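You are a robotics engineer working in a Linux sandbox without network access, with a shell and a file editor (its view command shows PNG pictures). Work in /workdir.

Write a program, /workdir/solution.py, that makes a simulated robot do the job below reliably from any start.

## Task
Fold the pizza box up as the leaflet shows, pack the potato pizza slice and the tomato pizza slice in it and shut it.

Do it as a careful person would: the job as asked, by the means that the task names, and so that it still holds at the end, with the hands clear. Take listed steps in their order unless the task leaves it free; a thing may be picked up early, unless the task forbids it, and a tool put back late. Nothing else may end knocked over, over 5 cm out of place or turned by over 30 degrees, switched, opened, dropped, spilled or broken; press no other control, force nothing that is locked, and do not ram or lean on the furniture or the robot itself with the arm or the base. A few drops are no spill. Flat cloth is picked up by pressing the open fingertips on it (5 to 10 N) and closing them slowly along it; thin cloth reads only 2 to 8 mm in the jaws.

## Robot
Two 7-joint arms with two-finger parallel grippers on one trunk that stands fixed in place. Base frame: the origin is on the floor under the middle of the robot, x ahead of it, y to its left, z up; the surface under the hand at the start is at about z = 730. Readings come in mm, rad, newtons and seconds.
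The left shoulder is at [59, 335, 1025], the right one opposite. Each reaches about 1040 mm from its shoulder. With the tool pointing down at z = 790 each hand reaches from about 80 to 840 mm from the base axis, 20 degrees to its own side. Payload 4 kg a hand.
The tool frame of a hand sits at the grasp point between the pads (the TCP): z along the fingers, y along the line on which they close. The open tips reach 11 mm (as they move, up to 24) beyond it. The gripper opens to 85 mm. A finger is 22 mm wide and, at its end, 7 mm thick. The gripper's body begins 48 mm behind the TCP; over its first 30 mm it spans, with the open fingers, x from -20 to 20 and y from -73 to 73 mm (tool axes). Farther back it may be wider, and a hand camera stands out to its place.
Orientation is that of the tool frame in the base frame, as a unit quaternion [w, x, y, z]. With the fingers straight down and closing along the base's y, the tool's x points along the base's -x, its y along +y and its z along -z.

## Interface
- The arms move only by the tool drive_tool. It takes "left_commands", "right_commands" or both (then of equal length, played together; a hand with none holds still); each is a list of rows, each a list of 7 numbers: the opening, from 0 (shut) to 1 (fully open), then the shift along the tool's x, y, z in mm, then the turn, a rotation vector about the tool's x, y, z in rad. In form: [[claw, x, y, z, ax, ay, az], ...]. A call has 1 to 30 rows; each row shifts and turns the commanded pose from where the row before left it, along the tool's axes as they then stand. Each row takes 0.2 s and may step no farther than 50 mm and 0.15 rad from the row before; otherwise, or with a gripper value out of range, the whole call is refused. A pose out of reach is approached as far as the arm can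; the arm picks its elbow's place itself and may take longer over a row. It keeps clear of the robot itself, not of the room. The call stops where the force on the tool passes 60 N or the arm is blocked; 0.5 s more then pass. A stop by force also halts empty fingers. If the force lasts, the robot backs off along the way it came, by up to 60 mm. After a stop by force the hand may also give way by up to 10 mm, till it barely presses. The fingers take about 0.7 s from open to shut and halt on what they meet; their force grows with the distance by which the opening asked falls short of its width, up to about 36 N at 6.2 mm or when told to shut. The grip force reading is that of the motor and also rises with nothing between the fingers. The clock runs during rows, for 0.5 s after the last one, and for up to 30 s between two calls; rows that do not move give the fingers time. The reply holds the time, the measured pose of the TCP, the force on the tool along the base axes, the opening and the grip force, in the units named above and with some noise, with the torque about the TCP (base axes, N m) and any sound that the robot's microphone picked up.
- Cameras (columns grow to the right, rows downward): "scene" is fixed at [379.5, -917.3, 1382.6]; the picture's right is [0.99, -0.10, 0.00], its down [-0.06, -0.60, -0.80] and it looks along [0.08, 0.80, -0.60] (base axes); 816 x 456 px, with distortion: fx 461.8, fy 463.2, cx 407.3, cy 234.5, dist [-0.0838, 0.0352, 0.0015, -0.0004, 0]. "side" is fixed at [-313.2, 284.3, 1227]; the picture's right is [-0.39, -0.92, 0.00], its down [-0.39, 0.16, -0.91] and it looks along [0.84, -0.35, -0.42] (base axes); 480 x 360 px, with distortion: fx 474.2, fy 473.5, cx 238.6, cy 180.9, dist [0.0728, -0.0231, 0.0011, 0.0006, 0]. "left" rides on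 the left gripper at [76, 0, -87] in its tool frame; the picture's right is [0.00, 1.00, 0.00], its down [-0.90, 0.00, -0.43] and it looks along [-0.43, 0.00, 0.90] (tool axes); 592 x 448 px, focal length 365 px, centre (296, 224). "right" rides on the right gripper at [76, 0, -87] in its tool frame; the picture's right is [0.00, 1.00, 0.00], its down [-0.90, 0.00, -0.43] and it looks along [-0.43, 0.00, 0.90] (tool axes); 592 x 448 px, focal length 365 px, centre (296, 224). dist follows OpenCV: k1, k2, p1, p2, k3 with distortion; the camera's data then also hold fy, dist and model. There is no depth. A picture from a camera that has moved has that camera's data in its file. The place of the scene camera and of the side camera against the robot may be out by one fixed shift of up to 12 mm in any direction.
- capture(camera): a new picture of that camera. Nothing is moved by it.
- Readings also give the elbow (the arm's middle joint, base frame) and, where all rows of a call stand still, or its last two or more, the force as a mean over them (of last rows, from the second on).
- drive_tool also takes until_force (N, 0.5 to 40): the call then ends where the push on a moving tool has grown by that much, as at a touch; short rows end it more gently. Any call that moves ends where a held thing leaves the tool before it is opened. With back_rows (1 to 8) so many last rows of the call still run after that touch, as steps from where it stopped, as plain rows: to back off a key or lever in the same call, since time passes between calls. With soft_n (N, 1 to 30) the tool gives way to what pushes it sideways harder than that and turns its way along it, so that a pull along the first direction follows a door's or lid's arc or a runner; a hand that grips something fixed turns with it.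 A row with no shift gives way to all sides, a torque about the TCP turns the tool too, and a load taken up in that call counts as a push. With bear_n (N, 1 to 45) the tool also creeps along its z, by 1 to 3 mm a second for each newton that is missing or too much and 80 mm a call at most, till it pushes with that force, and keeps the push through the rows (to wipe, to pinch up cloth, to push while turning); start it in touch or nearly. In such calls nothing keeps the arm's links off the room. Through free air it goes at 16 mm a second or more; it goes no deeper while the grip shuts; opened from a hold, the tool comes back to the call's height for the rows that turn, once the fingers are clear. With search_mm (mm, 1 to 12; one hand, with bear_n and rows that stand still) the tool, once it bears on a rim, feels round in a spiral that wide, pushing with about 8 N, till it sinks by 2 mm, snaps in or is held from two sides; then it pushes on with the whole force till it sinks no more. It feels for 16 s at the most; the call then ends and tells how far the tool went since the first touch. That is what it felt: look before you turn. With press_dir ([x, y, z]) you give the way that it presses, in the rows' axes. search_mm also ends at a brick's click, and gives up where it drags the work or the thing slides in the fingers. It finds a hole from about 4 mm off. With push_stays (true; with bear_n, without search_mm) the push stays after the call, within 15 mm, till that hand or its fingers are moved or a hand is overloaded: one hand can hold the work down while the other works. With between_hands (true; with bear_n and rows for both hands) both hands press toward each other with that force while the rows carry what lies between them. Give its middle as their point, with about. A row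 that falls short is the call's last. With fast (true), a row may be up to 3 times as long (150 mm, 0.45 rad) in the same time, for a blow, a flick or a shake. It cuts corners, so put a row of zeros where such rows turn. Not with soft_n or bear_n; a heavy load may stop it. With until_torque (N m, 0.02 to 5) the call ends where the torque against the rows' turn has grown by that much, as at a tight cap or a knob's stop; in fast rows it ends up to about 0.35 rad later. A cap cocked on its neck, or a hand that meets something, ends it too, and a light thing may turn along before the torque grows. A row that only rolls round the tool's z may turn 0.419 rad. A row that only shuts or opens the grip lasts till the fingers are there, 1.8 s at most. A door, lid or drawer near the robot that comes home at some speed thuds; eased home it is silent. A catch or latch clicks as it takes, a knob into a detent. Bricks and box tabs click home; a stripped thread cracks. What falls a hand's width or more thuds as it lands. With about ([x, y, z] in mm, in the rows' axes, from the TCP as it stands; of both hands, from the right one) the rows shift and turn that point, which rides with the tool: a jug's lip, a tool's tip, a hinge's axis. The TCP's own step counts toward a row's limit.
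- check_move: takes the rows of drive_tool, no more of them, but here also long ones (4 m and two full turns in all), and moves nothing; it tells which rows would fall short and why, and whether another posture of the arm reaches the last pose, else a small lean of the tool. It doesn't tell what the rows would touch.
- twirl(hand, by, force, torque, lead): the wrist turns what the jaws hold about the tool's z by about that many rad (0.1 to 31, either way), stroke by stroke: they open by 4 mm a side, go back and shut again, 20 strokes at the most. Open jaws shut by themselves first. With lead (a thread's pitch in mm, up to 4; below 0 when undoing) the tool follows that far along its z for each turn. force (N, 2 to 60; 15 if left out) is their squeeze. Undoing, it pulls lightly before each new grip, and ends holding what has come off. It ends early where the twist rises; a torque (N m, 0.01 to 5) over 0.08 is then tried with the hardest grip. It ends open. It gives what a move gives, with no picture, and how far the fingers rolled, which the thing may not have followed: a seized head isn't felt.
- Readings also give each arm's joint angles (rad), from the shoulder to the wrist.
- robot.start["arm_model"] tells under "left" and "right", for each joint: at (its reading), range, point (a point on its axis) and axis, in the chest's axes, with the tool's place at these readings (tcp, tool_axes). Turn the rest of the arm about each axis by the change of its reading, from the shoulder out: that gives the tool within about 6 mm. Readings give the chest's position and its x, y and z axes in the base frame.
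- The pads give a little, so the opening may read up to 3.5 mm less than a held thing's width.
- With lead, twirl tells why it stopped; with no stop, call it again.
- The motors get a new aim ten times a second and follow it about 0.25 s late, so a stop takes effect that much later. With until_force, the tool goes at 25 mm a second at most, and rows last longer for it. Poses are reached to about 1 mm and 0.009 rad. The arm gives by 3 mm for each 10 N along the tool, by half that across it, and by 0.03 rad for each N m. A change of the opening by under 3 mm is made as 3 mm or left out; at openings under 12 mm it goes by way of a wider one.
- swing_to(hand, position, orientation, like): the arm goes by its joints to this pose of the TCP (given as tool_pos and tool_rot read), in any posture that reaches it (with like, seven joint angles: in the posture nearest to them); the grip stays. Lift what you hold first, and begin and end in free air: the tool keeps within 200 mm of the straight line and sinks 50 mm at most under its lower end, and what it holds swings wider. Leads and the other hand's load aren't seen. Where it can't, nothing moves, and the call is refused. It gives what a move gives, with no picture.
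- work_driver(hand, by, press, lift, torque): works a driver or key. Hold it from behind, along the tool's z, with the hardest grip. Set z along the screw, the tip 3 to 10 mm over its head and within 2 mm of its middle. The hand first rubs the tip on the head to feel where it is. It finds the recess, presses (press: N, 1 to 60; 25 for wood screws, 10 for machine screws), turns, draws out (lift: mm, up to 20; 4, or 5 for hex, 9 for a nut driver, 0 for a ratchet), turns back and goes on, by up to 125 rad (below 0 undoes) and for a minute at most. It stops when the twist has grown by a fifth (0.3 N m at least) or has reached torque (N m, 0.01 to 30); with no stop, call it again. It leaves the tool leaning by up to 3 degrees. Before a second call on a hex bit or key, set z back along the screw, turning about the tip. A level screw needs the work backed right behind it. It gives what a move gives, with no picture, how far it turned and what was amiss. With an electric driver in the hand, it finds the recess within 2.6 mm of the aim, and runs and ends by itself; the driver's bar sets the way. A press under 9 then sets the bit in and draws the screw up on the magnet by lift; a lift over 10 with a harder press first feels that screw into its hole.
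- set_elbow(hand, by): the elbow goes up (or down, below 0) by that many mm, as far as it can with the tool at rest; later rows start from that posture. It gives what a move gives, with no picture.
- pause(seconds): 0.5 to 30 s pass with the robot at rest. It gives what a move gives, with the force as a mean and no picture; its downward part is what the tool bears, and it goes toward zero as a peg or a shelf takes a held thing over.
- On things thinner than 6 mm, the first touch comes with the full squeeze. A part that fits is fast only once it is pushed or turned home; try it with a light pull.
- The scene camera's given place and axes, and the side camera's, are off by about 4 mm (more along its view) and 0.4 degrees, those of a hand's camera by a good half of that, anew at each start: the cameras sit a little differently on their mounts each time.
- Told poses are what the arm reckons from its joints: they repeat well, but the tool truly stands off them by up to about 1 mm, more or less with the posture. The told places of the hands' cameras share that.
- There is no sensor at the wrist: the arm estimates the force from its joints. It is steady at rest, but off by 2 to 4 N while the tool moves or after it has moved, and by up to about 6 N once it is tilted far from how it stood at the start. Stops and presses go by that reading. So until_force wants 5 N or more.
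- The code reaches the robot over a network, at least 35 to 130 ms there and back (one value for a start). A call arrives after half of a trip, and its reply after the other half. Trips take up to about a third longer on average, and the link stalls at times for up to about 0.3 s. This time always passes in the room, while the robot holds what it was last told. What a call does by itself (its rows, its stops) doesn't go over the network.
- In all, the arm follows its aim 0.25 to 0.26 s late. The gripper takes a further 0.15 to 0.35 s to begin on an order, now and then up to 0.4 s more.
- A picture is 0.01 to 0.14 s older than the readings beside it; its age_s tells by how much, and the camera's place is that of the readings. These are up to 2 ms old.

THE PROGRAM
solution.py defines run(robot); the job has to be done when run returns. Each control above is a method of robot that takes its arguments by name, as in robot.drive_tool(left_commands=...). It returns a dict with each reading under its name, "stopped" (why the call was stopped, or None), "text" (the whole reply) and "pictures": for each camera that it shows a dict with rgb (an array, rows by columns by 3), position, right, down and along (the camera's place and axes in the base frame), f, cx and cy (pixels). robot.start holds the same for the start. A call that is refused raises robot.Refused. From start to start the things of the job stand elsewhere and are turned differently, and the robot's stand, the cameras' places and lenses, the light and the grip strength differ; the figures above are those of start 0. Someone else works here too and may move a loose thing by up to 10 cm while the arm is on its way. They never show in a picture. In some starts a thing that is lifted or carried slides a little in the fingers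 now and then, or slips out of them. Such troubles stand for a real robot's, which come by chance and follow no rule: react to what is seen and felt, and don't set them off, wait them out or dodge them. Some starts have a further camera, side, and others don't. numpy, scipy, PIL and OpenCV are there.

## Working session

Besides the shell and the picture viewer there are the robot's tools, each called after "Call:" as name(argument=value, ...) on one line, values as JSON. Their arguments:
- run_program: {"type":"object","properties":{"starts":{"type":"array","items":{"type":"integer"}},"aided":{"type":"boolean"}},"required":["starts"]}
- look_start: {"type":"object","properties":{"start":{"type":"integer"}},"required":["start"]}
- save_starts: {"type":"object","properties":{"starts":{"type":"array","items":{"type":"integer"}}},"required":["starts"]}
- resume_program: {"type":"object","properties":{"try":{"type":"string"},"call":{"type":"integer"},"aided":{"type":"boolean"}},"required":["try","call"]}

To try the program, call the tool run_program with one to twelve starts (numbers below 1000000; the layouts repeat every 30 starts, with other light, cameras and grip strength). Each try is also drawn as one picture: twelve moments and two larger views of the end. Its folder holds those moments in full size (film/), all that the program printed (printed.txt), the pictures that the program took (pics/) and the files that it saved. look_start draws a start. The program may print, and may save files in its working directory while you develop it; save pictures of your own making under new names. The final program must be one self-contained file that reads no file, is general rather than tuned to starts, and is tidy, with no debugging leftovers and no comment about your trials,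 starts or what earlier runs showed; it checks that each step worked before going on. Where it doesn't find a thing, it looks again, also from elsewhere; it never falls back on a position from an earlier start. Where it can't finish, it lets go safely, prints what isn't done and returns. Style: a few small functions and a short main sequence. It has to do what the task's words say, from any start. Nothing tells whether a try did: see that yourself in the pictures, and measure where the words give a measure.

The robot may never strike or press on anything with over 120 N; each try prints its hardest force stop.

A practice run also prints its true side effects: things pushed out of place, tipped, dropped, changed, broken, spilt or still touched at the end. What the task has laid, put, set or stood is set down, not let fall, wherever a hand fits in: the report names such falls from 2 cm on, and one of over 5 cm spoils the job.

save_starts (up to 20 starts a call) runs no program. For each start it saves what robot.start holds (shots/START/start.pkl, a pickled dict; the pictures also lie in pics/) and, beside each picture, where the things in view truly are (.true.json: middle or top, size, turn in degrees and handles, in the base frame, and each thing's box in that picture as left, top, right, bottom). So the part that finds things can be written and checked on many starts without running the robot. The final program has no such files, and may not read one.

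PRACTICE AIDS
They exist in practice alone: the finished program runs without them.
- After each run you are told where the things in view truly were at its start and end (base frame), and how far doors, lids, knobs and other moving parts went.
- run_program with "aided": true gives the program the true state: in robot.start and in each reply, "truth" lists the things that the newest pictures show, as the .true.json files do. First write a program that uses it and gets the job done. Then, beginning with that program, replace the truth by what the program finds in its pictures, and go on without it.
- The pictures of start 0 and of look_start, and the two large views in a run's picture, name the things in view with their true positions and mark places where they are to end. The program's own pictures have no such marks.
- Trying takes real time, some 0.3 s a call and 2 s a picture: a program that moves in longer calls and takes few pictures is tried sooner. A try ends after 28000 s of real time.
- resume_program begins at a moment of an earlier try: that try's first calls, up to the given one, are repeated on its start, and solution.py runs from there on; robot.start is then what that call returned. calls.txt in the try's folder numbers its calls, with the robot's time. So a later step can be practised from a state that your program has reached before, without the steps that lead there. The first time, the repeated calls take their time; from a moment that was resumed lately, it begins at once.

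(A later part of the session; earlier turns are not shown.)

Call:
run_program(starts=[11,3], aided=true)

```text
start 11: the program ran to its end; ended at 222 s after 139 calls; force stops 0; side effects: none; picture: runs/043_start11/film.png
truly, at the start (base frame, mm): pizza box middle [505.0, 9.0, 731.0], turned 139.0 degrees; potato pizza slice middle [655.0, 275.0, 754.0], turned 163.0 degrees; pizza box inside top [504.0, 8.0, 733.0], turned 139.0 degrees; tomato pizza slice middle [570.0, 303.0, 754.0], turned 158.0 degrees; pizza box right back ear middle [345.0, -5.0, 731.0], turned to 0.0 degrees (shut 90.0, open 0.0); pizza box back wall middle [428.0, -79.0, 731.0], turned to -0.0 degrees (shut 90.0, open 0.0); pizza box right lid wing middle [276.0, -99.0, 731.0], turned to 0.0 degrees (shut 90.0, open 0.0); pizza box lid middle [355.0, -163.0, 731.0], turned to 0.0 degrees (shut 90.0, open 0.0); pizza box right side middle [421.0, 83.0, 731.0], turned to 0.0 degrees (shut 90.0, open 0.0); pizza box left back ear middle [513.0, -152.0, 731.0], turned to 0.0 degrees (shut 90.0, open 0.0); pizza box left lid wing middle [430.0, -232.0, 731.0], turned to 0.0 degrees (shut 90.0, open 0.0); small serving board middle [613.0, 289.0, 736.0], turned 161.0 degrees; pizza box left side middle [589.0, -64.0, 731.0], turned to -0.0 degrees (shut 90.0, open 0.0); pizza box lid flap middle [285.0, -244.0, 731.0], turned to 0.0 degrees (shut 90.0, open 0.0); pizza box right front ear middle [498.0, 171.0, 731.0], turned to -0.0 degrees (shut 90.0, open 0.0); pizza box front wall middle [582.0, 97.0, 731.0], turned to -0.0 degrees (shut 90.0, open 0.0)
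truly, at the end (base frame, mm): pizza box middle [472.0, -43.0, 731.0], turned 166.0 degrees; potato pizza slice middle [655.0, 275.0, 754.0], turned 163.0 degrees; pizza box inside top [472.0, -44.0, 733.0], turned 166.0 degrees; tomato pizza slice middle [570.0, 303.0, 754.0], turned 158.0 degrees; pizza box back wall middle [443.0, -156.0, 731.0], turned to 0.0 degrees (shut 90.0, open 0.0); pizza box front wall middle [501.0, 71.0, 732.0], turned to 0.2 degrees (shut 90.0, open 0.0); pizza box wall top middle [508.0, 98.0, 732.0], turned to -0.0 degrees (shut 90.0, open 0.0); pizza box inner wall middle [515.0, 125.0, 732.0], turned to -0.0 degrees (shut 90.0, open 0.0); pizza box left back ear middle [551.0, -183.0, 732.0], turned to 0.1 degrees (shut 90.0, open 0.0); pizza box lid middle [416.0, -264.0, 731.0], turned to -0.0 degrees (shut 90.0, open 0.0); pizza box right front ear middle [393.0, 99.0, 732.0], turned to 0.0 degrees (shut 90.0, open 0.0); pizza box left front ear middle [609.0, 44.0, 732.0], turned to 0.2 degrees (shut 90.0, open 0.0); pizza box right back ear middle [335.0, -128.0, 732.0], turned to 0.2 degrees (shut 90.0, open 0.0); pizza box left lid wing middle [513.0, -292.0, 732.0], turned to 0.5 degrees (shut 90.0, open 0.0); pizza box right lid wing middle [317.0, -242.0, 732.0], turned to 0.2 degrees (shut 90.0, open 0.0); pizza box right side middle [364.0, -15.0, 732.0], turned to 0.2 degrees (shut 90.0, open 0.0)
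truly, parts that move: pizza box right back ear turns from 90 (shut) to 0 (open) degrees: 0 at the start, 0 to 0.3 on the way, 0.2 at the end; pizza box back wall turns from 90 (shut) to 0 (open) degrees: -0 at the start, -0 to 0.2 on the way, 0 at the end; pizza box right lid wing turns from 90 (shut) to 0 (open) degrees: 0 at the start, 0 to 0.2 on the way, 0.2 at the end; pizza box lid turns from 90 (shut) to 0 (open) degrees: 0 at the start, -0.3 to 0.1 on the way, -0 at the end; pizza box right side turns from 90 (shut) to 0 (open) degrees: 0 at the start, 0 to 7.2 on the way, 0.2 at the end; pizza box left back ear turns from 90 (shut) to 0 (open) degrees: 0 at the start, 0 to 0.1 on the way, 0.1 at the end; pizza box left lid wing turns from 90 (shut) to 0 (open) degrees: 0 at the start, 0 to 0.5 on the way, 0.5 at the end; pizza box left side turns from 90 (shut) to 0 (open) degrees: -0 at the start, -0 to 10.2 on the way, 9.9 at the end

start 3: the program ran to its end; ended at 217 s after 146 calls; force stops 0; side effects: none; picture: runs/043_start3/film.png
truly, at the start (base frame, mm): pizza box middle [418.0, -243.0, 731.0], turned -167.0 degrees; potato pizza slice middle [481.0, 109.0, 754.0], turned 98.0 degrees; pizza box inside top [419.0, -244.0, 733.0], turned -167.0 degrees; tomato pizza slice middle [471.0, 198.0, 754.0], turned 93.0 degrees; pizza box left side middle [527.0, -218.0, 731.0], turned to 0.0 degrees (shut 90.0, open 0.0); pizza box left back ear middle [553.0, -331.0, 731.0], turned to 0.0 degrees (shut 90.0, open 0.0); pizza box back wall middle [444.0, -356.0, 731.0], turned to -0.0 degrees (shut 90.0, open 0.0); pizza box left front ear middle [501.0, -103.0, 731.0], turned to -0.0 degrees (shut 90.0, open 0.0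); pizza box front wall middle [393.0, -129.0, 731.0], turned to -0.0 degrees (shut 90.0, open 0.0); pizza box right side middle [310.0, -267.0, 731.0], turned to 0.0 degrees (shut 90.0, open 0.0); pizza box wall top middle [387.0, -101.0, 731.0], turned to -0.0 degrees (shut 90.0, open 0.0); small serving board middle [476.0, 154.0, 736.0], turned 96.0 degrees; pizza box right back ear middle [335.0, -380.0, 731.0], turned to 0.0 degrees (shut 90.0, open 0.0); pizza box inner wall middle [380.0, -74.0, 731.0], turned to 0.0 degrees (shut 90.0, open 0.0); pizza box left lid wing middle [568.0, -446.0, 731.0], turned to 0.0 degrees (shut 90.0, open 0.0); pizza box lid middle [469.0, -465.0, 731.0], turned to 0.0 degrees (shut 90.0, open 0.0)
truly, at the end (base frame, mm): pizza box middle [432.0, -253.0, 732.0], turned -177.0 degrees; potato pizza slice middle [481.0, 109.0, 754.0], turned 98.0 degrees; pizza box inside top [432.0, -254.0, 733.0], turned -177.0 degrees; tomato pizza slice middle [471.0, 198.0, 754.0], turned 93.0 degrees; pizza box front wall middle [425.0, -136.0, 732.0], turned to 0.1 degrees (shut 90.0, open 0.0); pizza box back wall middle [439.0, -369.0, 732.0], turned to -0.0 degrees (shut 90.0, open 0.0); pizza box wall top middle [424.0, -108.0, 732.0], turned to -0.0 degrees (shut 90.0, open 0.0); pizza box inner wall middle [422.0, -80.0, 732.0], turned to -0.0 degrees (shut 90.0, open 0.0); pizza box left back ear middle [550.0, -362.0, 732.0], turned to 0.1 degrees (shut 90.0, open 0.0); pizza box lid middle [445.0, -480.0, 731.0], turned to 0.0 degrees (shut 90.0, open 0.0); pizza box right front ear middle [314.0, -142.0, 732.0], turned to 0.0 degrees (shut 90.0, open 0.0); pizza box left front ear middle [537.0, -129.0, 732.0], turned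 to 0.0 degrees (shut 90.0, open 0.0); pizza box right back ear middle [328.0, -375.0, 732.0], turned to 0.1 degrees (shut 90.0, open 0.0); pizza box left lid wing middle [547.0, -478.0, 732.0], turned to 0.1 degrees (shut 90.0, open 0.0); pizza box right lid wing middle [344.0, -490.0, 732.0], turned to 0.1 degrees (shut 90.0, open 0.0); pizza box right side middle [321.0, -259.0, 732.0], turned to 0.2 degrees (shut 90.0, open 0.0)
truly, parts that move: pizza box left side turns from 90 (shut) to 0 (open) degrees: 0 at the start, 0 to 11 on the way, 10.3 at the end; pizza box left back ear turns from 90 (shut) to 0 (open) degrees: 0 at the start, 0 to 0.1 on the way, 0.1 at the end; pizza box back wall turns from 90 (shut) to 0 (open) degrees: -0 at the start, -0 to 0.2 on the way, -0 at the end; pizza box left front ear turns from 90 (shut) to 0 (open) degrees: -0 at the start, -0 to -0 on the way, 0 at the end; pizza box front wall turns from 90 (shut) to 0 (open) degrees: -0 at the start, -0 to 0.1 on the way, 0.1 at the end; pizza box right side turns from 90 (shut) to 0 (open) degrees: 0 at the start, 0 to 6.4 on the way, 0.2 at the end; pizza box wall top turns from 90 (shut) to 0 (open) degrees: -0 at the start, -0 to -0 on the way, -0 at the end; pizza box right back ear turns from 90 (shut) to 0 (open) degrees: 0 at the start, 0 to 0.1 on the way, 0.1 at the end
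```

```bash
cd /workdir; grep -h '^X' runs/043_start11/log.txt runs/043_start3/log.txt; ls runs | tail -5; wc -l src/*.py
```

```text
X left base u48.5 z0.4 F14,9 h0.1 | u46.0 z5.5 F9,-3 h5.2 | u45.8 z5.6 F9,-3 h5.3 |
X left light u46.5 z0.4 F10,5 h0.5 | u45.5 z5.8 F9,-3 h6.3 | u45.2 z5.8 F9,-2 h6.3 |
X left unload u46.0 z0.2 F8,6 h0.4 | u45.8 z0.3 F8,2 h0.4 | u45.4 z6.0 F6,-3 h5.8 | u45.4 z6.0 F6,-3 h5.8 |
X left unl12 u45.3 z0.2 F13,5 h0.4 | u44.8 z0.3 F13,1 h0.5 | u43.6 z5.7 F10,-3 h5.9 | u43.3 z5.7 F10,-4 h5.9 |
X left fast u44.6 z0.1 F8,7 h0.4 | u44.4 z0.2 F7,2 h0.5 | u43.5 z6.2 F5,-2 h5.7 | u43.5 z6.5 F5,-2 h5.7 |
X left slow u44.4 z-0.0 F7,7 h0.5 | u44.1 z0.1 F6,3 h0.5 | u40.3 z7.9 F1,0 h0.6 | u41.2 z8.1 F1,1 h0.6 |
X left pre5 u45.6 z0.3 F4,6 h0.6 | u44.6 z0.3 F2,1 h0.6 | u43.9 z8.4 F1,-1 h0.6 | u44.2 z8.0 F0,-1 h0.6 |
X left b12 u43.9 z0.1 F10,7 h0.5 | u43.2 z4.8 F8,-2 h5.3 | u43.1 z5.0 F8,-2 h5.4 |
X left unl15 u43.3 z0.2 F15,9 h0.5 | u42.9 z0.3 F13,4 h0.5 | u41.4 z5.3 F11,-2 h5.7 | u41.1 z5.3 F10,-2 h5.7 |
X right base u48.4 z0.3 F9,-0 h0.2 | u47.4 z7.9 F9,-3 h7.6 | u47.4 z8.2 F9,-3 h7.8 |
X right light u48.2 z1.0 F10,-1 h0.6 | u47.4 z7.9 F12,-3 h7.5 | u47.4 z7.9 F11,-2 h7.5 |
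X right unload u48.0 z0.6 F10,-1 h0.1 | u48.1 z1.2 F10,-2 h0.8 | u47.2 z7.8 F9,-3 h7.6 | u47.1 z8.0 F9,-3 h7.7 |
X right unl12 u46.8 z0.6 F13,-1 h0.2 | u46.5 z1.8 F14,-1 h1.3 | u45.4 z9.2 F13,-3 h8.9 | u45.3 z9.2 F13,-2 h8.9 |
X right fast u46.9 z0.4 F9,1 h0.2 | u46.7 z0.8 F9,-1 h0.5 | u46.0 z7.5 F9,-3 h7.1 | u46.1 z7.5 F9,-4 h7.1 |
X right slow u46.9 z0.7 F9,-1 h0.2 | u46.6 z2.0 F10,-2 h1.6 | u46.1 z7.7 F8,-3 h7.4 | u46.0 z7.8 F8,-3 h7.5 |
X right pre5 u47.4 z0.4 F4,3 h0.2 | u47.4 z0.4 F4,1 h0.2 | u45.9 z7.9 F1,-1 h0.3 | u46.0 z7.9 F1,-1 h0.3 |
X right b12 u45.9 z0.6 F13,0 h0.2 | u44.7 z8.9 F12,-3 h8.6 | u44.6 z8.9 F12,-3 h8.6 |
X right unl15 u44.9 z0.6 F14,-1 h0.1 | u44.7 z1.9 F14,-2 h1.1 | u43.6 z9.1 F15,-3 h8.6 | u43.5 z9.1 F15,-3 h8.6 |
X left base u49.2 z1.0 F11,7 h0.0 | u47.2 z5.6 F8,-2 h4.5 | u46.3 z6.2 F8,-1 h5.1 |
X left light u47.1 z0.9 F7,6 h0.6 | u46.5 z5.1 F6,-0 h4.5 | u46.3 z5.1 F6,-1 h4.5 |
X left unload u46.9 z1.1 F7,7 h0.6 | u46.8 z1.1 F7,4 h0.6 | u46.0 z5.5 F9,-0 h5.2 | u45.7 z5.5 F9,-0 h5.2 |
X left unl12 u46.1 z0.9 F12,8 h0.6 | u46.0 z1.0 F11,6 h0.6 | u45.3 z5.8 F10,-1 h5.3 | u44.9 z5.9 F10,-1 h5.3 |
X left fast u45.5 z0.9 F11,7 h0.6 | u45.4 z0.9 F11,6 h0.6 | u45.1 z5.8 F6,-2 h5.6 | u45.0 z5.8 F6,-2 h5.6 |
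X left slow u45.1 z0.9 F8,6 h0.6 | u44.9 z1.0 F8,3 h0.6 | u44.7 z6.0 F5,1 h5.4 | u44.7 z6.0 F5,1 h5.4 |
X left pre5 u47.4 z0.9 F6,6 h0.7 | u46.2 z0.9 F5,3 h0.6 | u45.7 z8.0 F2,1 h1.2 | u45.7 z7.8 F2,2 h1.2 |
X left b12 u45.3 z0.7 F10,8 h1.1 | u44.6 z5.4 F9,-0 h5.3 | u44.3 z5.4 F9,0 h5.3 |
X left unl15 u44.1 z0.8 F13,7 h0.6 | u43.9 z0.9 F13,6 h0.6 | u43.5 z5.4 F10,-0 h5.1 | u43.3 z5.4 F10,-0 h5.1 |
X right base u48.7 z0.6 F11,0 h0.1 | u47.0 z9.6 F9,-3 h9.5 | u46.9 z9.6 F9,-3 h9.5 |
X right light u47.6 z1.7 F12,-0 h1.4 | u46.3 z9.2 F10,-3 h8.9 | u46.3 z9.2 F9,-2 h8.9 |
X right unload u47.3 z0.3 F11,-1 h0.0 | u46.8 z2.1 F11,-1 h1.7 | u46.2 z8.9 F10,-1 h8.5 | u46.2 z9.0 F10,-1 h8.6 |
X right unl12 u46.0 z0.7 F12,-0 h0.3 | u46.0 z2.1 F12,0 h1.6 | u44.9 z9.5 F12,-2 h8.9 | u44.9 z9.6 F11,-1 h8.9 |
X right fast u46.4 z0.3 F7,2 h0.0 | u46.4 z0.5 F7,1 h0.3 | u45.4 z7.9 F8,-2 h7.7 | u45.3 z8.0 F7,-2 h7.7 |
X right slow u46.4 z0.4 F8,1 h0.1 | u46.0 z1.0 F9,-0 h0.8 | u44.8 z8.6 F10,-3 h8.4 | u44.8 z8.6 F9,-3 h8.4 |
X right pre5 u47.3 z0.3 F3,3 h0.1 | u46.5 z0.3 F4,-0 h0.1 | u44.4 z7.5 F-0,0 h0.3 | u45.2 z8.1 F-0,0 h0.3 |
X right b12 u45.3 z0.6 F13,1 h0.5 | u44.3 z9.7 F12,-3 h9.5 | u44.2 z9.7 F11,-2 h9.5 |
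X right unl15 u43.9 z0.7 F13,1 h0.4 | u43.7 z2.3 F13,0 h2.0 | u42.9 z9.2 F11,-2 h8.9 | u42.8 z9.3 F11,-2 h8.9 |
042_start11
042_start12
042_start14
043_start11
043_start3
  148 src/a_base.py
  193 src/b_vision.py
  135 src/c2_look.py
   99 src/c_motion.py
  282 src/d_steps.py
   81 src/f_main.py
  938 total
```

```bash
cd /workdir; cat src/a_base.py src/c_motion.py
```

```text
"""Fold the pizza box, pack both slices and shut it.

Lengths are in mm and angles in degrees. The box frame lies on the table under the
middle of the box's floor: y points from the front wall to the lid, z points up.
"""
import re
from functools import partial

import cv2
import numpy as np
from scipy.spatial.transform import Rotation

TABLE = 730.0
L, R = "left", "right"
END = {L: -1, R: 1}  # the end of the box, as a sign of its y, at which each hand works
OTHER = {L: R, R: L}
X, Y, Z = np.eye(3)


class Trouble(Exception):
    """A step did not work and could not be put right."""


class Blocked(Trouble):
    """A move was stopped on its way."""


# ---------------------------------------------------------------- geometry

def vec(*values):
    return np.array(values, float)


def cs(angle):
    return vec(np.cos(np.radians(angle)), np.sin(np.radians(angle)))


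def turn(axis, angle):
    return Rotation.from_rotvec(np.radians(angle) * np.asarray(axis, float)).as_matrix()


def wrap(angle, period=360.0):
    return (angle + period / 2) % period - period / 2


def pointing(z, x):
    """Tool axes with the fingers along z and the camera's side toward x."""
    z = z / np.linalg.norm(z)
    y = np.cross(z, x)
    y /= np.linalg.norm(y)
    return np.column_stack([np.cross(y, z), y, z])


def upright(azimuth, to_y=0.0, to_x=0.0):
    """Fingers down with the camera toward azimuth, then the wrist leant toward +y and +x."""
    return turn(Y, to_x) @ turn(X, -to_y) @ pointing(-Z, vec(*cs(azimuth), 0))


def leant(hand, angle=0.0):
    """Fingers down, with camera and wrist toward the hand's own end of the box."""
    return upright(90 * END[hand], END[hand] * angle)


def tip_reach(width):
    """How far the fingertips stand beyond the TCP at this opening."""
    return np.sqrt(57.5 ** 2 - (width / 2 - 5.7) ** 2) - 33.7


# ---------------------------------------------------------------- the box's model

CARD = 2.6


def both_halves(half):
    return half + [(-x, y) for x, y in reversed(half)]


def blank_panels():
    """name: (parent, a point of the crease, outward direction, outline), all in the flat blank."""
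    panels = {
        "floor": (None, (0, 0), (1, 0), both_halves([(86.5, -91.5), (86.5, 91.5)])),
        "front": ("floor", (0, -91.5), (0, -1), both_halves([(88.5, -91.5), (88.5, -141.5)])),
        "top": ("front", (0, -141.5), (0, -1), both_halves([(88.5, -141.5), (88.5, -148)])),
        "inner": ("top", (0, -148), (0, -1), both_halves(
            [(84, -148), (80.7, -195.8), (64, -195.8), (62, -198.8), (33, -198.8), (31, -195.8)])),
        "back": ("floor", (0, 91.5), (0, 1), both_halves([(88.5, 91.5), (88.5, 142)])),
        "lid": ("back", (0, 142), (0, 1), both_halves([(83, 142), (83, 315)])),
        "flap": ("lid", (0, 315), (0, 1), both_halves([(77.7, 315), (65.6, 357)])),
    }
    for sx in (1, -1):
        def mirrored(outline, sy=1):
            return [(sx * x, sy * y) for x, y in outline]
        panels["side", sx] = ("floor", (sx * 86.5, 0), (sx, 0), mirrored(
            [(86.5, -88.3), (136.5, -88.3), (136.5, 88.3), (86.5, 88.3)]))
        panels["wing", sx] = ("lid", (sx * 82, 0), (sx, 0), mirrored(
            [(82, 147), (96, 152.5), (111, 170), (124, 194), (124, 292), (82, 309)]))
        for sy in (1, -1):
            panels["ear", sx, sy] = (("side", sx), (0, sy * 88.3), (0, sy), mirrored(
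                [(89.7, 88.3), (134.7, 88.3), (134.7, 126), (124.5, 147), (89.7, 147)], sy))
    return panels


PANELS = blank_panels()


class Box:
    """Where the box lies and how far each of its creases is folded."""

    def __init__(self, x, y, yaw):
        self.state = {"x": x, "y": y, "yaw": yaw, **dict.fromkeys(PANELS, 0.0)}

    def __getitem__(self, key):
        return self.state[key]

    def changed(self, changes):
        other = Box(0, 0, 0)
        other.state = {**self.state, **changes}
        return other

    def moved(self, x, y, yaw):
        return self.changed({"x": x, "y": y, "yaw": yaw})

    def place(self):
        return vec(self["x"], self["y"], self["yaw"])

    def frame(self):
        return vec(self["x"], self["y"], TABLE), turn(Z, self["yaw"])

    def at(self, tip, axes, width=0.0, offset=(0, 0, 0)):
        """The waypoint that puts the fingertips, shifted by offset (tool axes), at a box point."""
        origin, frame = self.frame()
        axes = frame @ axes
        return origin + frame @ vec(*tip) - axes @ (vec(*offset) + tip_reach(width) * Z), axes, width

    def placements(self):
        """For each panel the (shift, rotation) that takes its flat points into the base frame."""
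        origin, axes = self.frame()
        placed = {None: (origin + CARD / 2 * Z, axes)}
        for name, (parent, point, outward, _) in PANELS.items():
            shift, axes = placed[parent]
            folded = axes @ turn(np.cross(vec(*outward, 0), Z), self[name])
            placed[name] = (shift + (axes - folded) @ vec(*point, 0), folded)
        return placed

    def outlines(self):
        placed = self.placements()
        return {name: placed[name][0] + np.array(panel[3]) @ placed[name][1][:, :2].T
                for name, panel in PANELS.items()}


# ---------------------------------------------------------------- motion

GIVE = 0.5  # mm that an arm yields for each newton


def rows_between(start, end, step):
    """The rows of a straight move between two waypoints (TCP, tool axes, opening)."""
    (position, axes, _), (target, target_axes, width) = start, end
    spin = Rotation.from_matrix(axes.T @ target_axes).as_rotvec()
    count = int(max(np.linalg.norm(target - position) / step, np.linalg.norm(spin) / 0.14)) + 1
    shift, spin = (target - position) / count @ axes, spin / count
    return [[float(value) for value in
             (width / 85, *Rotation.from_rotvec(-i * spin).apply(shift), *spin)]
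            for i in range(count)]


class Hands:
    """Both arms, with the waypoints that they were last sent to and their cameras' mounts."""

    def __init__(self, robot):
        self.robot, self.reading = robot, dict(robot.start)
        self.mount = {hand: np.zeros(6) for hand in END}
        self.aim = {hand: (*self.pose(hand), min(85.0, self.width(hand))) for hand in END}
        self.heard = ""

    def pose(self, hand):
        w, x, y, z = self.reading[hand + "_tool_rot"]
        return vec(*self.reading[hand + "_tool_pos"]), Rotation.from_quat([x, y, z, w]).as_matrix()

    def width(self, hand):
        return self.reading[hand + "_grip_width"]

    def force(self, hand):
        return vec(*self.reading[hand + "_contact_force"])

    def lag(self, hand):
        """How far the hand is held back from where it was sent."""
        return self.pose(hand)[0] - self.aim[hand][0]

    def note(self, reply):
        self.reading.update(reply)
        self.heard += "".join(re.findall("heard.*", reply["text"]))

    def sync(self, hand, loaded=False):
        """Take the hand's aim from its measured pose."""
        position, axes = self.pose(hand)
        if loaded and np.linalg.norm(self.force(hand)) > 7:
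            position = position - GIVE * self.force(hand)
        self.aim[hand] = (position, axes, self.aim[hand][2])

    def play(self, rows):
        """Play both hands' rows together; the number of the row at which they ended early, or 0."""
        count = max(map(len, rows.values()))
        rows = {hand: own + [own[-1][:1] + [0.0] * 6] * (count - len(own))
                for hand, own in rows.items()}
        for first in range(0, count, 30):
            self.note(self.robot.drive_tool(
                **{hand + "_commands": own[first:first + 30] for hand, own in rows.items()}))
            if self.reading["stopped"] or "out of reach" in self.reading["text"]:
                row = re.search(r"row (\d+)", self.reading["text"])
                return first + (int(row.group(1)) if row else 1)
        return 0

    def move(self, paths, step=40.0):
        """Lead the hands through their waypoints; one that is out of reach is left out."""
        for _ in range(8):
            rows, ends = {hand: [] for hand in paths}, {hand: [] for hand in paths}
            for hand, path in paths.items():
                for waypoint in path:
                    rows[hand] += rows_between(self.aim[hand], waypoint, step)
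                    ends[hand].append(len(rows[hand]))
                    self.aim[hand] = waypoint
            row = self.play(rows)
            if not row:
                return
            held = {hand: [self.aim[hand]] for hand in END}
            for hand in END:
                self.sync(hand, loaded=True)
            reason, text = self.reading["stopped"], self.reading["text"]
            if reason and "left the tool" not in reason:
                raise Blocked(reason)
            for hand, path in paths.items():
                held[hand] = [point for point, end in zip(path, ends[hand]) if end >= row] or path[-1:]
                if hand + " hand out of reach" in text:
                    held[hand] = held[hand][1:] or [self.aim[hand]]
            paths = held
        raise Blocked("the hands do not get through")

    def travel(self, paths, step=40.0):
        """A move that ends in free air."""
        self.move(paths, step)
        for hand in paths:
            self.sync(hand)

    def look(self, hand):
        picture = self.robot.capture(camera=hand)["pictures"][hand]
        return View(picture, self.mount[hand], self.width(hand))
```

```bash
cd /workdir; cat src/d_steps.py src/f_main.py
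```

```text
# ---------------------------------------------------------------- folding

def anchor(hands, box, hand, y, lean=30, force=26):
    """Hold the floor down with one hand's shut fingers, leant away from the other hand."""
    def at(up):
        return box.at((0, y, up), leant(hand, lean))

    hands.travel({hand: [at(90), at(13)]})
    hands.move({hand: [at(0)]}, 5)
    give = hands.lag(hand)[2]
    stiffness = np.clip(hands.force(hand)[2] / max(give, 1), 1.3, 3)
    hands.move({hand: [at(give - force / stiffness)]}, 5)


def edge_finger(box, hinge, outward, axes):
    """Waypoints for the face of a shut finger, by its distance out from a hinge and its height."""
    return lambda out, up: box.at(vec(*hinge, 0) + out * outward + up * Z, axes, 0,
                                  -6.5 * outward @ axes)


def pry(hands, hand, finger, length, preload, angles):
    """Press a finger on a flat panel's edge and lift the edge by friction.

    Returns the finger's waypoints, set right by where it felt the edge.
    """
    hands.move({hand: [finger(length + 8, -2)] * 3 + [finger(length - preload, -1.5)]}, 4.5)
    outward = finger(1, 0)[0] - finger(0, 0)[0]
    shift = np.clip(hands.lag(hand) @ outward - preload, -3, 3)

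    def felt(out, up):
        return finger(out + shift, up)

    hands.move({hand: [felt(*((length - preload) * cs(angle) + (0, 1))) for angle in angles]}, 12)
    return felt


def lift_wall(hands, hand, finger, length):
    """Give a short flat panel a first bend, so that its edge stays off the table."""
    finger = pry(hands, hand, finger, length, 8.3, (2, 5, 10, 15, 20, 26, 32, 38, 44, 50))
    hands.travel({hand: [finger(length - 4, 28), finger(length + 14, 22)]}, 15)
    return finger


def push_over(hands, hand, finger, length, top):
    """Push a bent panel over with a finger; it springs back to a good half of top."""
    def arc(angles, radius, drop):
        return [finger(*(radius * cs(angle) - (0, drop))) for angle in angles]

    hands.move({hand: [finger(length + 12, 1), finger(length + 1, 1)]
                + arc((16, 24, 32, 42, 55), length - 5, 5)
                + arc((70, 85, 100, 115, 130, 142) + (top,) * 4, length - 10, 2)}, 15)
    hands.travel({hand: arc((130, 100, 75), length - 6, 0)
                  + [finger(30, 45), finger(30, 100)]}, 25)


def raise_side(hands, box, sx):
    hand = L if sx > 0 else R
    finger = edge_finger(box, (sx * 86.5, 25 * END[hand]), sx * X, leant(hand))
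    anchor(hands, box, OTHER[hand], -25 * END[hand], 35, 32)
    hands.travel({hand: [finger(60, 110), finger(60, 4)]})
    if box["side", sx] < 9:
        finger = lift_wall(hands, hand, finger, 50)
    push_over(hands, hand, finger, 50, 148)


def fold_ears(hands, box, hand):
    """Sweep ears round with a finger, then squeeze each against its side to set the crease."""
    sy = END[hand]
    anchor(hands, box, OTHER[hand], -30 * sy)
    for sx in (sx for sx in (1, -1) if box["ear", sx, sy] < 55):
        def at(out, along, width=0, up=23):
            return box.at((sx * (86.5 + out), sy * (88.3 + along), up),
                          upright(90 * sy, 10 * sy, -sx * max(out, 0) / 4), width)

        hands.travel({hand: [at(40, 38, 0, 85), at(40, 38)]})
        hands.move({hand: [at(10, 40), at(-8, 38), at(-22, 30), at(-20, 24, 25), at(-10, 18, 50),
                           at(-7, 12, 60), at(-7, -28, 60), at(-7, -28, 60)]
                    + [at(-7, -28, 16)] * 10}, 12)
        hands.travel({hand: [at(-7, -28, 60)] * 4 + [at(-7, -5, 60, 35), at(-7, 10, 60, 80)]}, 20)


def crease_inner_wall(hands, box):
    """Bend the inner wall up, which gives the fingers a hold on the front wall."""
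    def on_top(up, along=0):
        return box.at((0, -146 + along, up), leant(R, 42), 0, (11, 0, 0))

    finger = edge_finger(box, (0, -148), -Y, upright(180))
    hands.travel({L: [box.at((0, -240, 170), upright(180))]})
    if box["inner"] < 9:
        hands.travel({R: [on_top(110, 40), on_top(70), on_top(8)]})
        hands.move({R: [on_top(-9)]}, 4.5)
    hands.travel({L: [finger(62, 80), finger(57, 4)]})
    if box["inner"] < 9:
        finger = lift_wall(hands, L, finger, 47.8)
        hands.travel({R: [on_top(20, 10), on_top(90, 40)]})
    anchor(hands, box, R, 35)
    push_over(hands, L, finger, 47.8, 153)


def front_finger(box, point, width, lean):
    """The left hand's outer fingertip at a point given outward and up from the front crease."""
    return box.at((0, -91.5 - point[0], point[1]), upright(0, -lean), width, (0, width / 2, 0))


def behind_front(angle, radius=43):
    return vec(0, CARD / 2) + radius * cs(angle) + CARD / 2 * cs(angle - 90)


def raise_front_wall(hands, box):
    """Wedge a finger under the front wall and bring the wall upright between the open jaws."""
    def at(point, width, lean):
        return front_finger(box, point, width, lean)

    hands.travel({L: [box.at((0, -170, 170), upright(azimuth)) for azimuth in (180, 90)]
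                  + [at((95, 110), 60, 10), at((95, 35), 60, 35)]})
    anchor(hands, box, R, 35)
    if box["front"] < 15:
        hands.travel({L: [at((80, 20), 60, 40), at((66, 6), 60, 40)]}, 25)
        hands.move({L: [at(54 * cs(6), 60, 40)]}, 5)
        hands.move({L: [at(54 * cs(angle), 61, 40) for angle in (12, 18, 25, 32, 40, 50, 60, 68)]
                    + [at(56 * cs(angle), 65, 40) for angle in (50, 35)]}, 15)
    hands.move({L: [at((68, 25), 70, 40), at((56, 12), 70, 40)]
                + [at(behind_front(angle), width, lean) for angle, width, lean in (
                    (20, 70, 42), (32, 70, 46), (45, 68, 50), (55, 66, 52), (68, 65, 53),
                    (82, 65, 53), (84, 42, 53), (84, 42, 53), (84, 42, 53), (84, 42, 53))]}, 15)


def roll_inner_wall(hands, box):
    """Roll the inner wall down over the ears, while the right hand holds the sides upright."""
    def jaws(front, outer_radius, inner, inner_radius):
        outer = behind_front(front + 4, outer_radius)
        gap = outer - (behind_front(inner, inner_radius) + 56.5 * cs(front))
        return front_finger(box, outer, np.hypot(*gap), np.degrees(np.arctan2(-gap[1], gap[0])))

    def on_ears(width, up):
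        return box.at((0, 96, up), leant(R), width)

    hands.move({L: [jaws(80, 43, 160, 37)]}, 15)
    hands.move({R: [box.at((0, 36, 11), leant(R, 30))]}, 4)
    hands.travel({R: [box.at((0, 45, 70), leant(R, 20))] + [on_ears(85, 80)] * 3 + [on_ears(85, 68)]})
    hands.move({R: [on_ears(*stage) for stage in (
        (85, 60), (82, 56), (76, 52), (70, 48), (66, 44), (66, 38), (66, 32))]})
    hands.move({L: [jaws(80, 43, angle, 37) for angle in (170, 170, 180, 180, 192, 192)]
                + [jaws(82, 40, 202, 36)] * 2 + [jaws(82, 37, 214, 35)] * 2
                + [front_finger(box, point, width, 0) for point, width in (
                    ((5, 32), 26), ((4, 28), 20), ((2, 24), 12), ((2, 24), 12))]}, 15)


def seat_tabs(hands, box):
    """Squeeze the double wall together and press on its top until the tabs click home."""
    def astride(inward, up, width, lean=15):
        return box.at((0, -91.5 + inward, up), upright(0, 0, lean), width)

    def on_top(up, along=-87):
        return box.at((-50, along, up), upright(90, 10, -30))

    hands.move({L: [astride(6, 30, 20, 0)] * 3 + [astride(8, 22, 20, 5), astride(8, 14, 20)]}, 5)
    hands.move({L: [astride(4, 14, 0)] * 7 + [astride(4, 14, 18)] * 4 + [astride(4, 9, 18)] * 2
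                + [astride(3.5, 9, 0)] * 7})
    hands.travel({R: [box.at((0, 96, 80), leant(R), 66), on_top(90, 20), on_top(85), on_top(68)]}, 25)
    hands.move({L: [astride(3.5, 9, 9)] * 5})
    hands.heard = ""
    for up in (54, 48, 44, 40, 36):
        hands.move({R: [on_top(up)]}, 2)
        if hands.heard.count("click") >= 2:
            break
    hands.move({L: [astride(3.5, 9, 40)] * 5})
    hands.travel({R: [on_top(90), box.at((-20, 60, 150), leant(R, 10))]}, 20)
    hands.travel({L: [astride(3.5, 100, 40, 5)]})
    return hands.heard.count("click") >= 2


def on_lid(back, lid, along, off=0.0):
    """A point along the lid from its crease and off its inner face, as (y, z) of the box."""
    return (vec(91.5, CARD / 2) + 50.5 * cs(back) + along * cs(back + lid)
            + off * cs(back + lid + 90))


def raise_back_wall(hands, box):
    """Pry the lid up, take it by its flap and swing the back wall up against the ears."""
    def under(point, width):
        return box.at((0, 142 + point[0], point[1]), upright(180, 50), width, (0, width / 2, 0))

    def swung(angle, width=0, radius=238):
        return box.at((0, *(vec(91.5, CARD / 2) + radius * cs(angle))),
                      upright(180, np.clip(84 - angle, -16, 45)), width, (0, width / 2, 0))

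    finger = edge_finger(box, (0, 142), Y, upright(180))
    hands.travel({R: [box.at((0, 320, 200), upright(135)), finger(225, 100)]})
    anchor(hands, box, L, 25, 33)
    if box["back"] + box["lid"] < 7:
        hands.travel({R: [finger(225, 4)]})
        finger = pry(hands, R, finger, 215, 4.5, (0, 0.5, 1, 2, 4, *range(7, 46, 3)))
        hands.travel({R: [finger(*(213 * cs(35))), finger(*(222 * cs(25))), finger(240, 90)]}, 25)
    hands.travel({R: [under((250, 60), 85), under((225, 10), 85)]}, 25)
    hands.move({R: [under((195, 10), 85)] + [under(193 * cs(angle), 85) for angle in (10, 18, 26, 32)]
                + [under(193 * cs(32), width) for width in (70, 56, 42, 28, 14) + (0,) * 6]}, 25)
    if hands.width(R) > 1:
        hands.move({R: [swung(angle) for angle in (30, *range(40, 101, 10), 106) + (110,) * 12]}, 20)
        hands.move({R: [swung(100), swung(98, 40), swung(95, 80)]
                    + [swung(angle, 80) for angle in (95, 85, 75, 65, 55)]}, 30)
    hands.travel({R: [swung(55, 80, 310)]}, 30)


def fold_wing(hands, box, sx):
    """Pinch a wing from the lid's free end and twist it far over."""
    along, normal = (vec(0, *cs(box["back"] + box["lid"] + angle)) for angle in (0, 90))
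    crease = vec(sx * 82, *on_lid(box["back"], box["lid"], 134))

    def at(angle, width, away=0):
        radial = cs(angle) @ [sx * X, normal]
        wrist = cs(22) @ [along, radial]
        return box.at(crease + 31 * radial + away * wrist, pointing(-wrist, radial), width)

    way_in = [at(75, 80, 90), at(30, 80, 48), at(0, 80, 38)]
    hands.travel({R: [box.at((0, 250, 330), upright(azimuth), 80) for azimuth in (180, 270)] + way_in})
    anchor(hands, box, L, 0, 33, 18)
    hands.move({R: [at(0, 80)] + [at(0, 0)] * 7}, 25)
    if hands.width(R) > 1:
        hands.move({R: [at(angle, 0) for angle in np.linspace(0, 146, 21)] + [at(146, 0)] * 15})
        hands.move({R: [at(angle, 0) for angle in np.linspace(146, 88, 9)] + [at(88, 30)] * 4})
        hands.travel({R: [at(88, 30, 110)]})
    else:
        hands.travel({R: [at(0, 80)] * 4 + way_in[::-1]})


def fold_flap(hands, box):
    """Pinch the flap and twist it over, the lid giving way so that the wrist stays in reach."""
    def at(angle, width, radius=14, give=0.0):
        back, lid = box["back"] - 18 * give, box["lid"] - 6 * give
        point = on_lid(back, lid, 173) + radius * cs(back + lid + angle)
        return box.at((0, *point), upright(180, 90 - back - lid - angle), width)

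    hands.travel({R: [box.at((0, 260, 330), upright(135), 70), at(0, 70, 80)]})
    anchor(hands, box, L, 0, 33, 18)
    hands.move({R: [at(0, 70)] + [at(0, 0)] * 7}, 25)
    hands.move({R: [at(110 * part, 0, give=part) for part in np.linspace(0, 1, 13)]
                + [at(110, 0, give=1)] * 10})
    hands.move({R: [at(angle, 0, give=0.3) for angle in (95, 80, 60)] + [at(60, 40, give=0.3)] * 4})
    hands.travel({R: [at(60, 40, 100, 0.3)]})


def shut_lid(hands, box):
    """The right hand brings the lid down and backs the box; the left tucks the flap in."""
    def pusher(point, lean, width=0):
        return box.at((0, *point), upright(180, lean), width, (0, -max(width / 2, 6.5), 0))

    def straddle(lid):
        point = on_lid(90, lid, 60, -CARD / 2)
        gap = vec(93.5, 29) - point
        return pusher(point, np.degrees(np.arctan2(-gap[1], gap[0])), np.hypot(*gap))

    def rake(*point):
        return box.at((0, *point), leant(L, 25), 40, (-11, 0, 0))

    def on_flap(lid, flap, radius):
        heading = 90 + lid + flap
        return rake(*(on_lid(90, lid, 173) + radius * cs(heading) + CARD / 2 * cs(heading - 90)))

    start = box["back"], box["lid"], 160
    hands.travel({L: [rake(-105, 110), rake(-105, 42)],
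                  R: [box.at((0, 310, 300), upright(135)), pusher((320, 190), 25),
                      pusher(on_lid(*start, -30), 35)]})
    hands.move({L: [rake(-93.5, 42)], R: [pusher(on_lid(*start, -8), 35)]}, 15)
    stages = (45, 20, 160), (60, 24, 150), (75, 28, 130), (85, 35, 100), (88, 48, 75), (90, 60, 60)
    hands.move({R: [pusher(on_lid(*stage, -CARD / 2), 35) for stage in stages]}, 10)
    point = on_lid(*stages[-1], -CARD / 2)
    hands.move({R: [pusher(point, 25, width) for width in (0, 20, 40, 60, 80)]
                + [pusher(point, 35, 80), pusher(point, 44, 80), straddle(60)]})
    hands.move({R: [straddle(66)]}, 5)
    hands.travel({L: [rake(-125, 45), rake(-125, 105)]})
    hands.move({L: [on_flap(66, flap, 30) for flap in (55, 70, 85, 100)]}, 6)
    for lid, radius in (70, 30), (74, 29), (77, 27), (79, 24):
        hands.move({L: [on_flap(lid, 100, radius)], R: [straddle(lid)]}, 15)
    hands.travel({L: [rake(-100, 66), rake(-100, 115)]}, 10)
    hands.move({R: [straddle(84)]}, 3)
    hands.travel({L: [rake(-55, 115), rake(-55, 80)]})
    hands.move({L: [rake(-55, 55)]}, 3)
    hands.travel({R: [pusher((32, 75), 25, 80), pusher((50, 150), 25, 80)]}, 15)
    hands.travel({L: [rake(-55, 66), rake(-55, 130)]}, 12)


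# ---------------------------------------------------------------- the job

def back_off(hands):
    """Loosen any pinch and lift both hands straight up."""
    for hand in END:
        position, axes, width = hands.aim[hand]
        if 1 < hands.width(hand) < 30:
            width = hands.width(hand) + 20
        above = vec(*position[:2], max(position[2] + 60, TABLE + 190))
        try:
            hands.travel({hand: [(position, axes, width)] * 3 + [(above, axes, width)]}, 20)
        except Blocked:
            pass


def ensure(hands, box, what, action, done, guesses):
    """Repeat a step until a look at the box shows that it has worked."""
    for _ in range(4):
        if done(box):
            break
        try:
            action(hands, box)
        except Blocked:
            back_off(hands)
        box = inspect(hands, box, guesses)
    if not done(box):
        raise Trouble(what)
    return box


def angles(name, *values):
    return [{name: value} for value in values]


def fold_tray(hands, box):
    for sx in (1, -1):
        box = ensure(hands, box, "a side is not up", partial(raise_side, sx=sx),
                     lambda box: box["side", sx] > 60, angles(("side", sx), 76, 62, 45, 30, 15, 0))
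    for hand in (R, L):
        near, far = (("ear", sx, END[hand]) for sx in (1, -1))
        box = ensure(hands, box, "an ear is not folded in", partial(fold_ears, hand=hand),
                     lambda box: min(box[near], box[far]) >= 55,
                     [{near: a, far: b} for a in (86, 40, 0) for b in (86, 40, 0)])
    box = ensure(hands, box, "the inner wall is not creased", crease_inner_wall,
                 lambda box: box["inner"] > 60, angles("inner", 76, 50, 30, 14, 0))
    locked = {"front": 90, "top": 80, "inner": 100, ("side", 1): 89, ("side", -1): 89}
    return ensure(hands, box, "the front wall is not locked", fold_front,
                  lambda box: box["front"] > 80,
                  [locked] + [{"front": a, "top": b} for a in (0, 25, 45, 65) for b in (0, 25)])


def fold_front(hands, box):
    raise_front_wall(hands, box)
    roll_inner_wall(hands, box)
    seat_tabs(hands, box)


def fold_lid(hands, box):
    box = ensure(hands, box, "the back wall is not raised", raise_back_wall,
                 lambda box: box["back"] > 25,
                 [{"back": a, "lid": b} for a in (38, 48, 28, 14, 0) for b in (16, 6, 0, 26)])
    for sx in (-1, 1):
        box = ensure(hands, box, "a wing of the lid is not folded", partial(fold_wing, sx=sx),
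                     lambda box: box["wing", sx] > 68, angles(("wing", sx), 80, 60, 30, 0))
    return ensure(hands, box, "the lid's flap is not folded", fold_flap,
                  lambda box: box["flap"] > 42,
                  [{"flap": a, "back": b} for a in (59, 35, 0) for b in (32, 38)])


def run(robot):
    hands = Hands(robot)
    try:
        box, free = survey(hands, Box(0, 0, 0))
        box = calibrate(hands, make_room(hands, box, free, TRAY_STAGE))
        box = fold_tray(hands, box)
        box = fold_lid(hands, make_room(hands, box, free, LID_STAGE))
    except Trouble as trouble:
        back_off(hands)
        print("Not done:", trouble)
```

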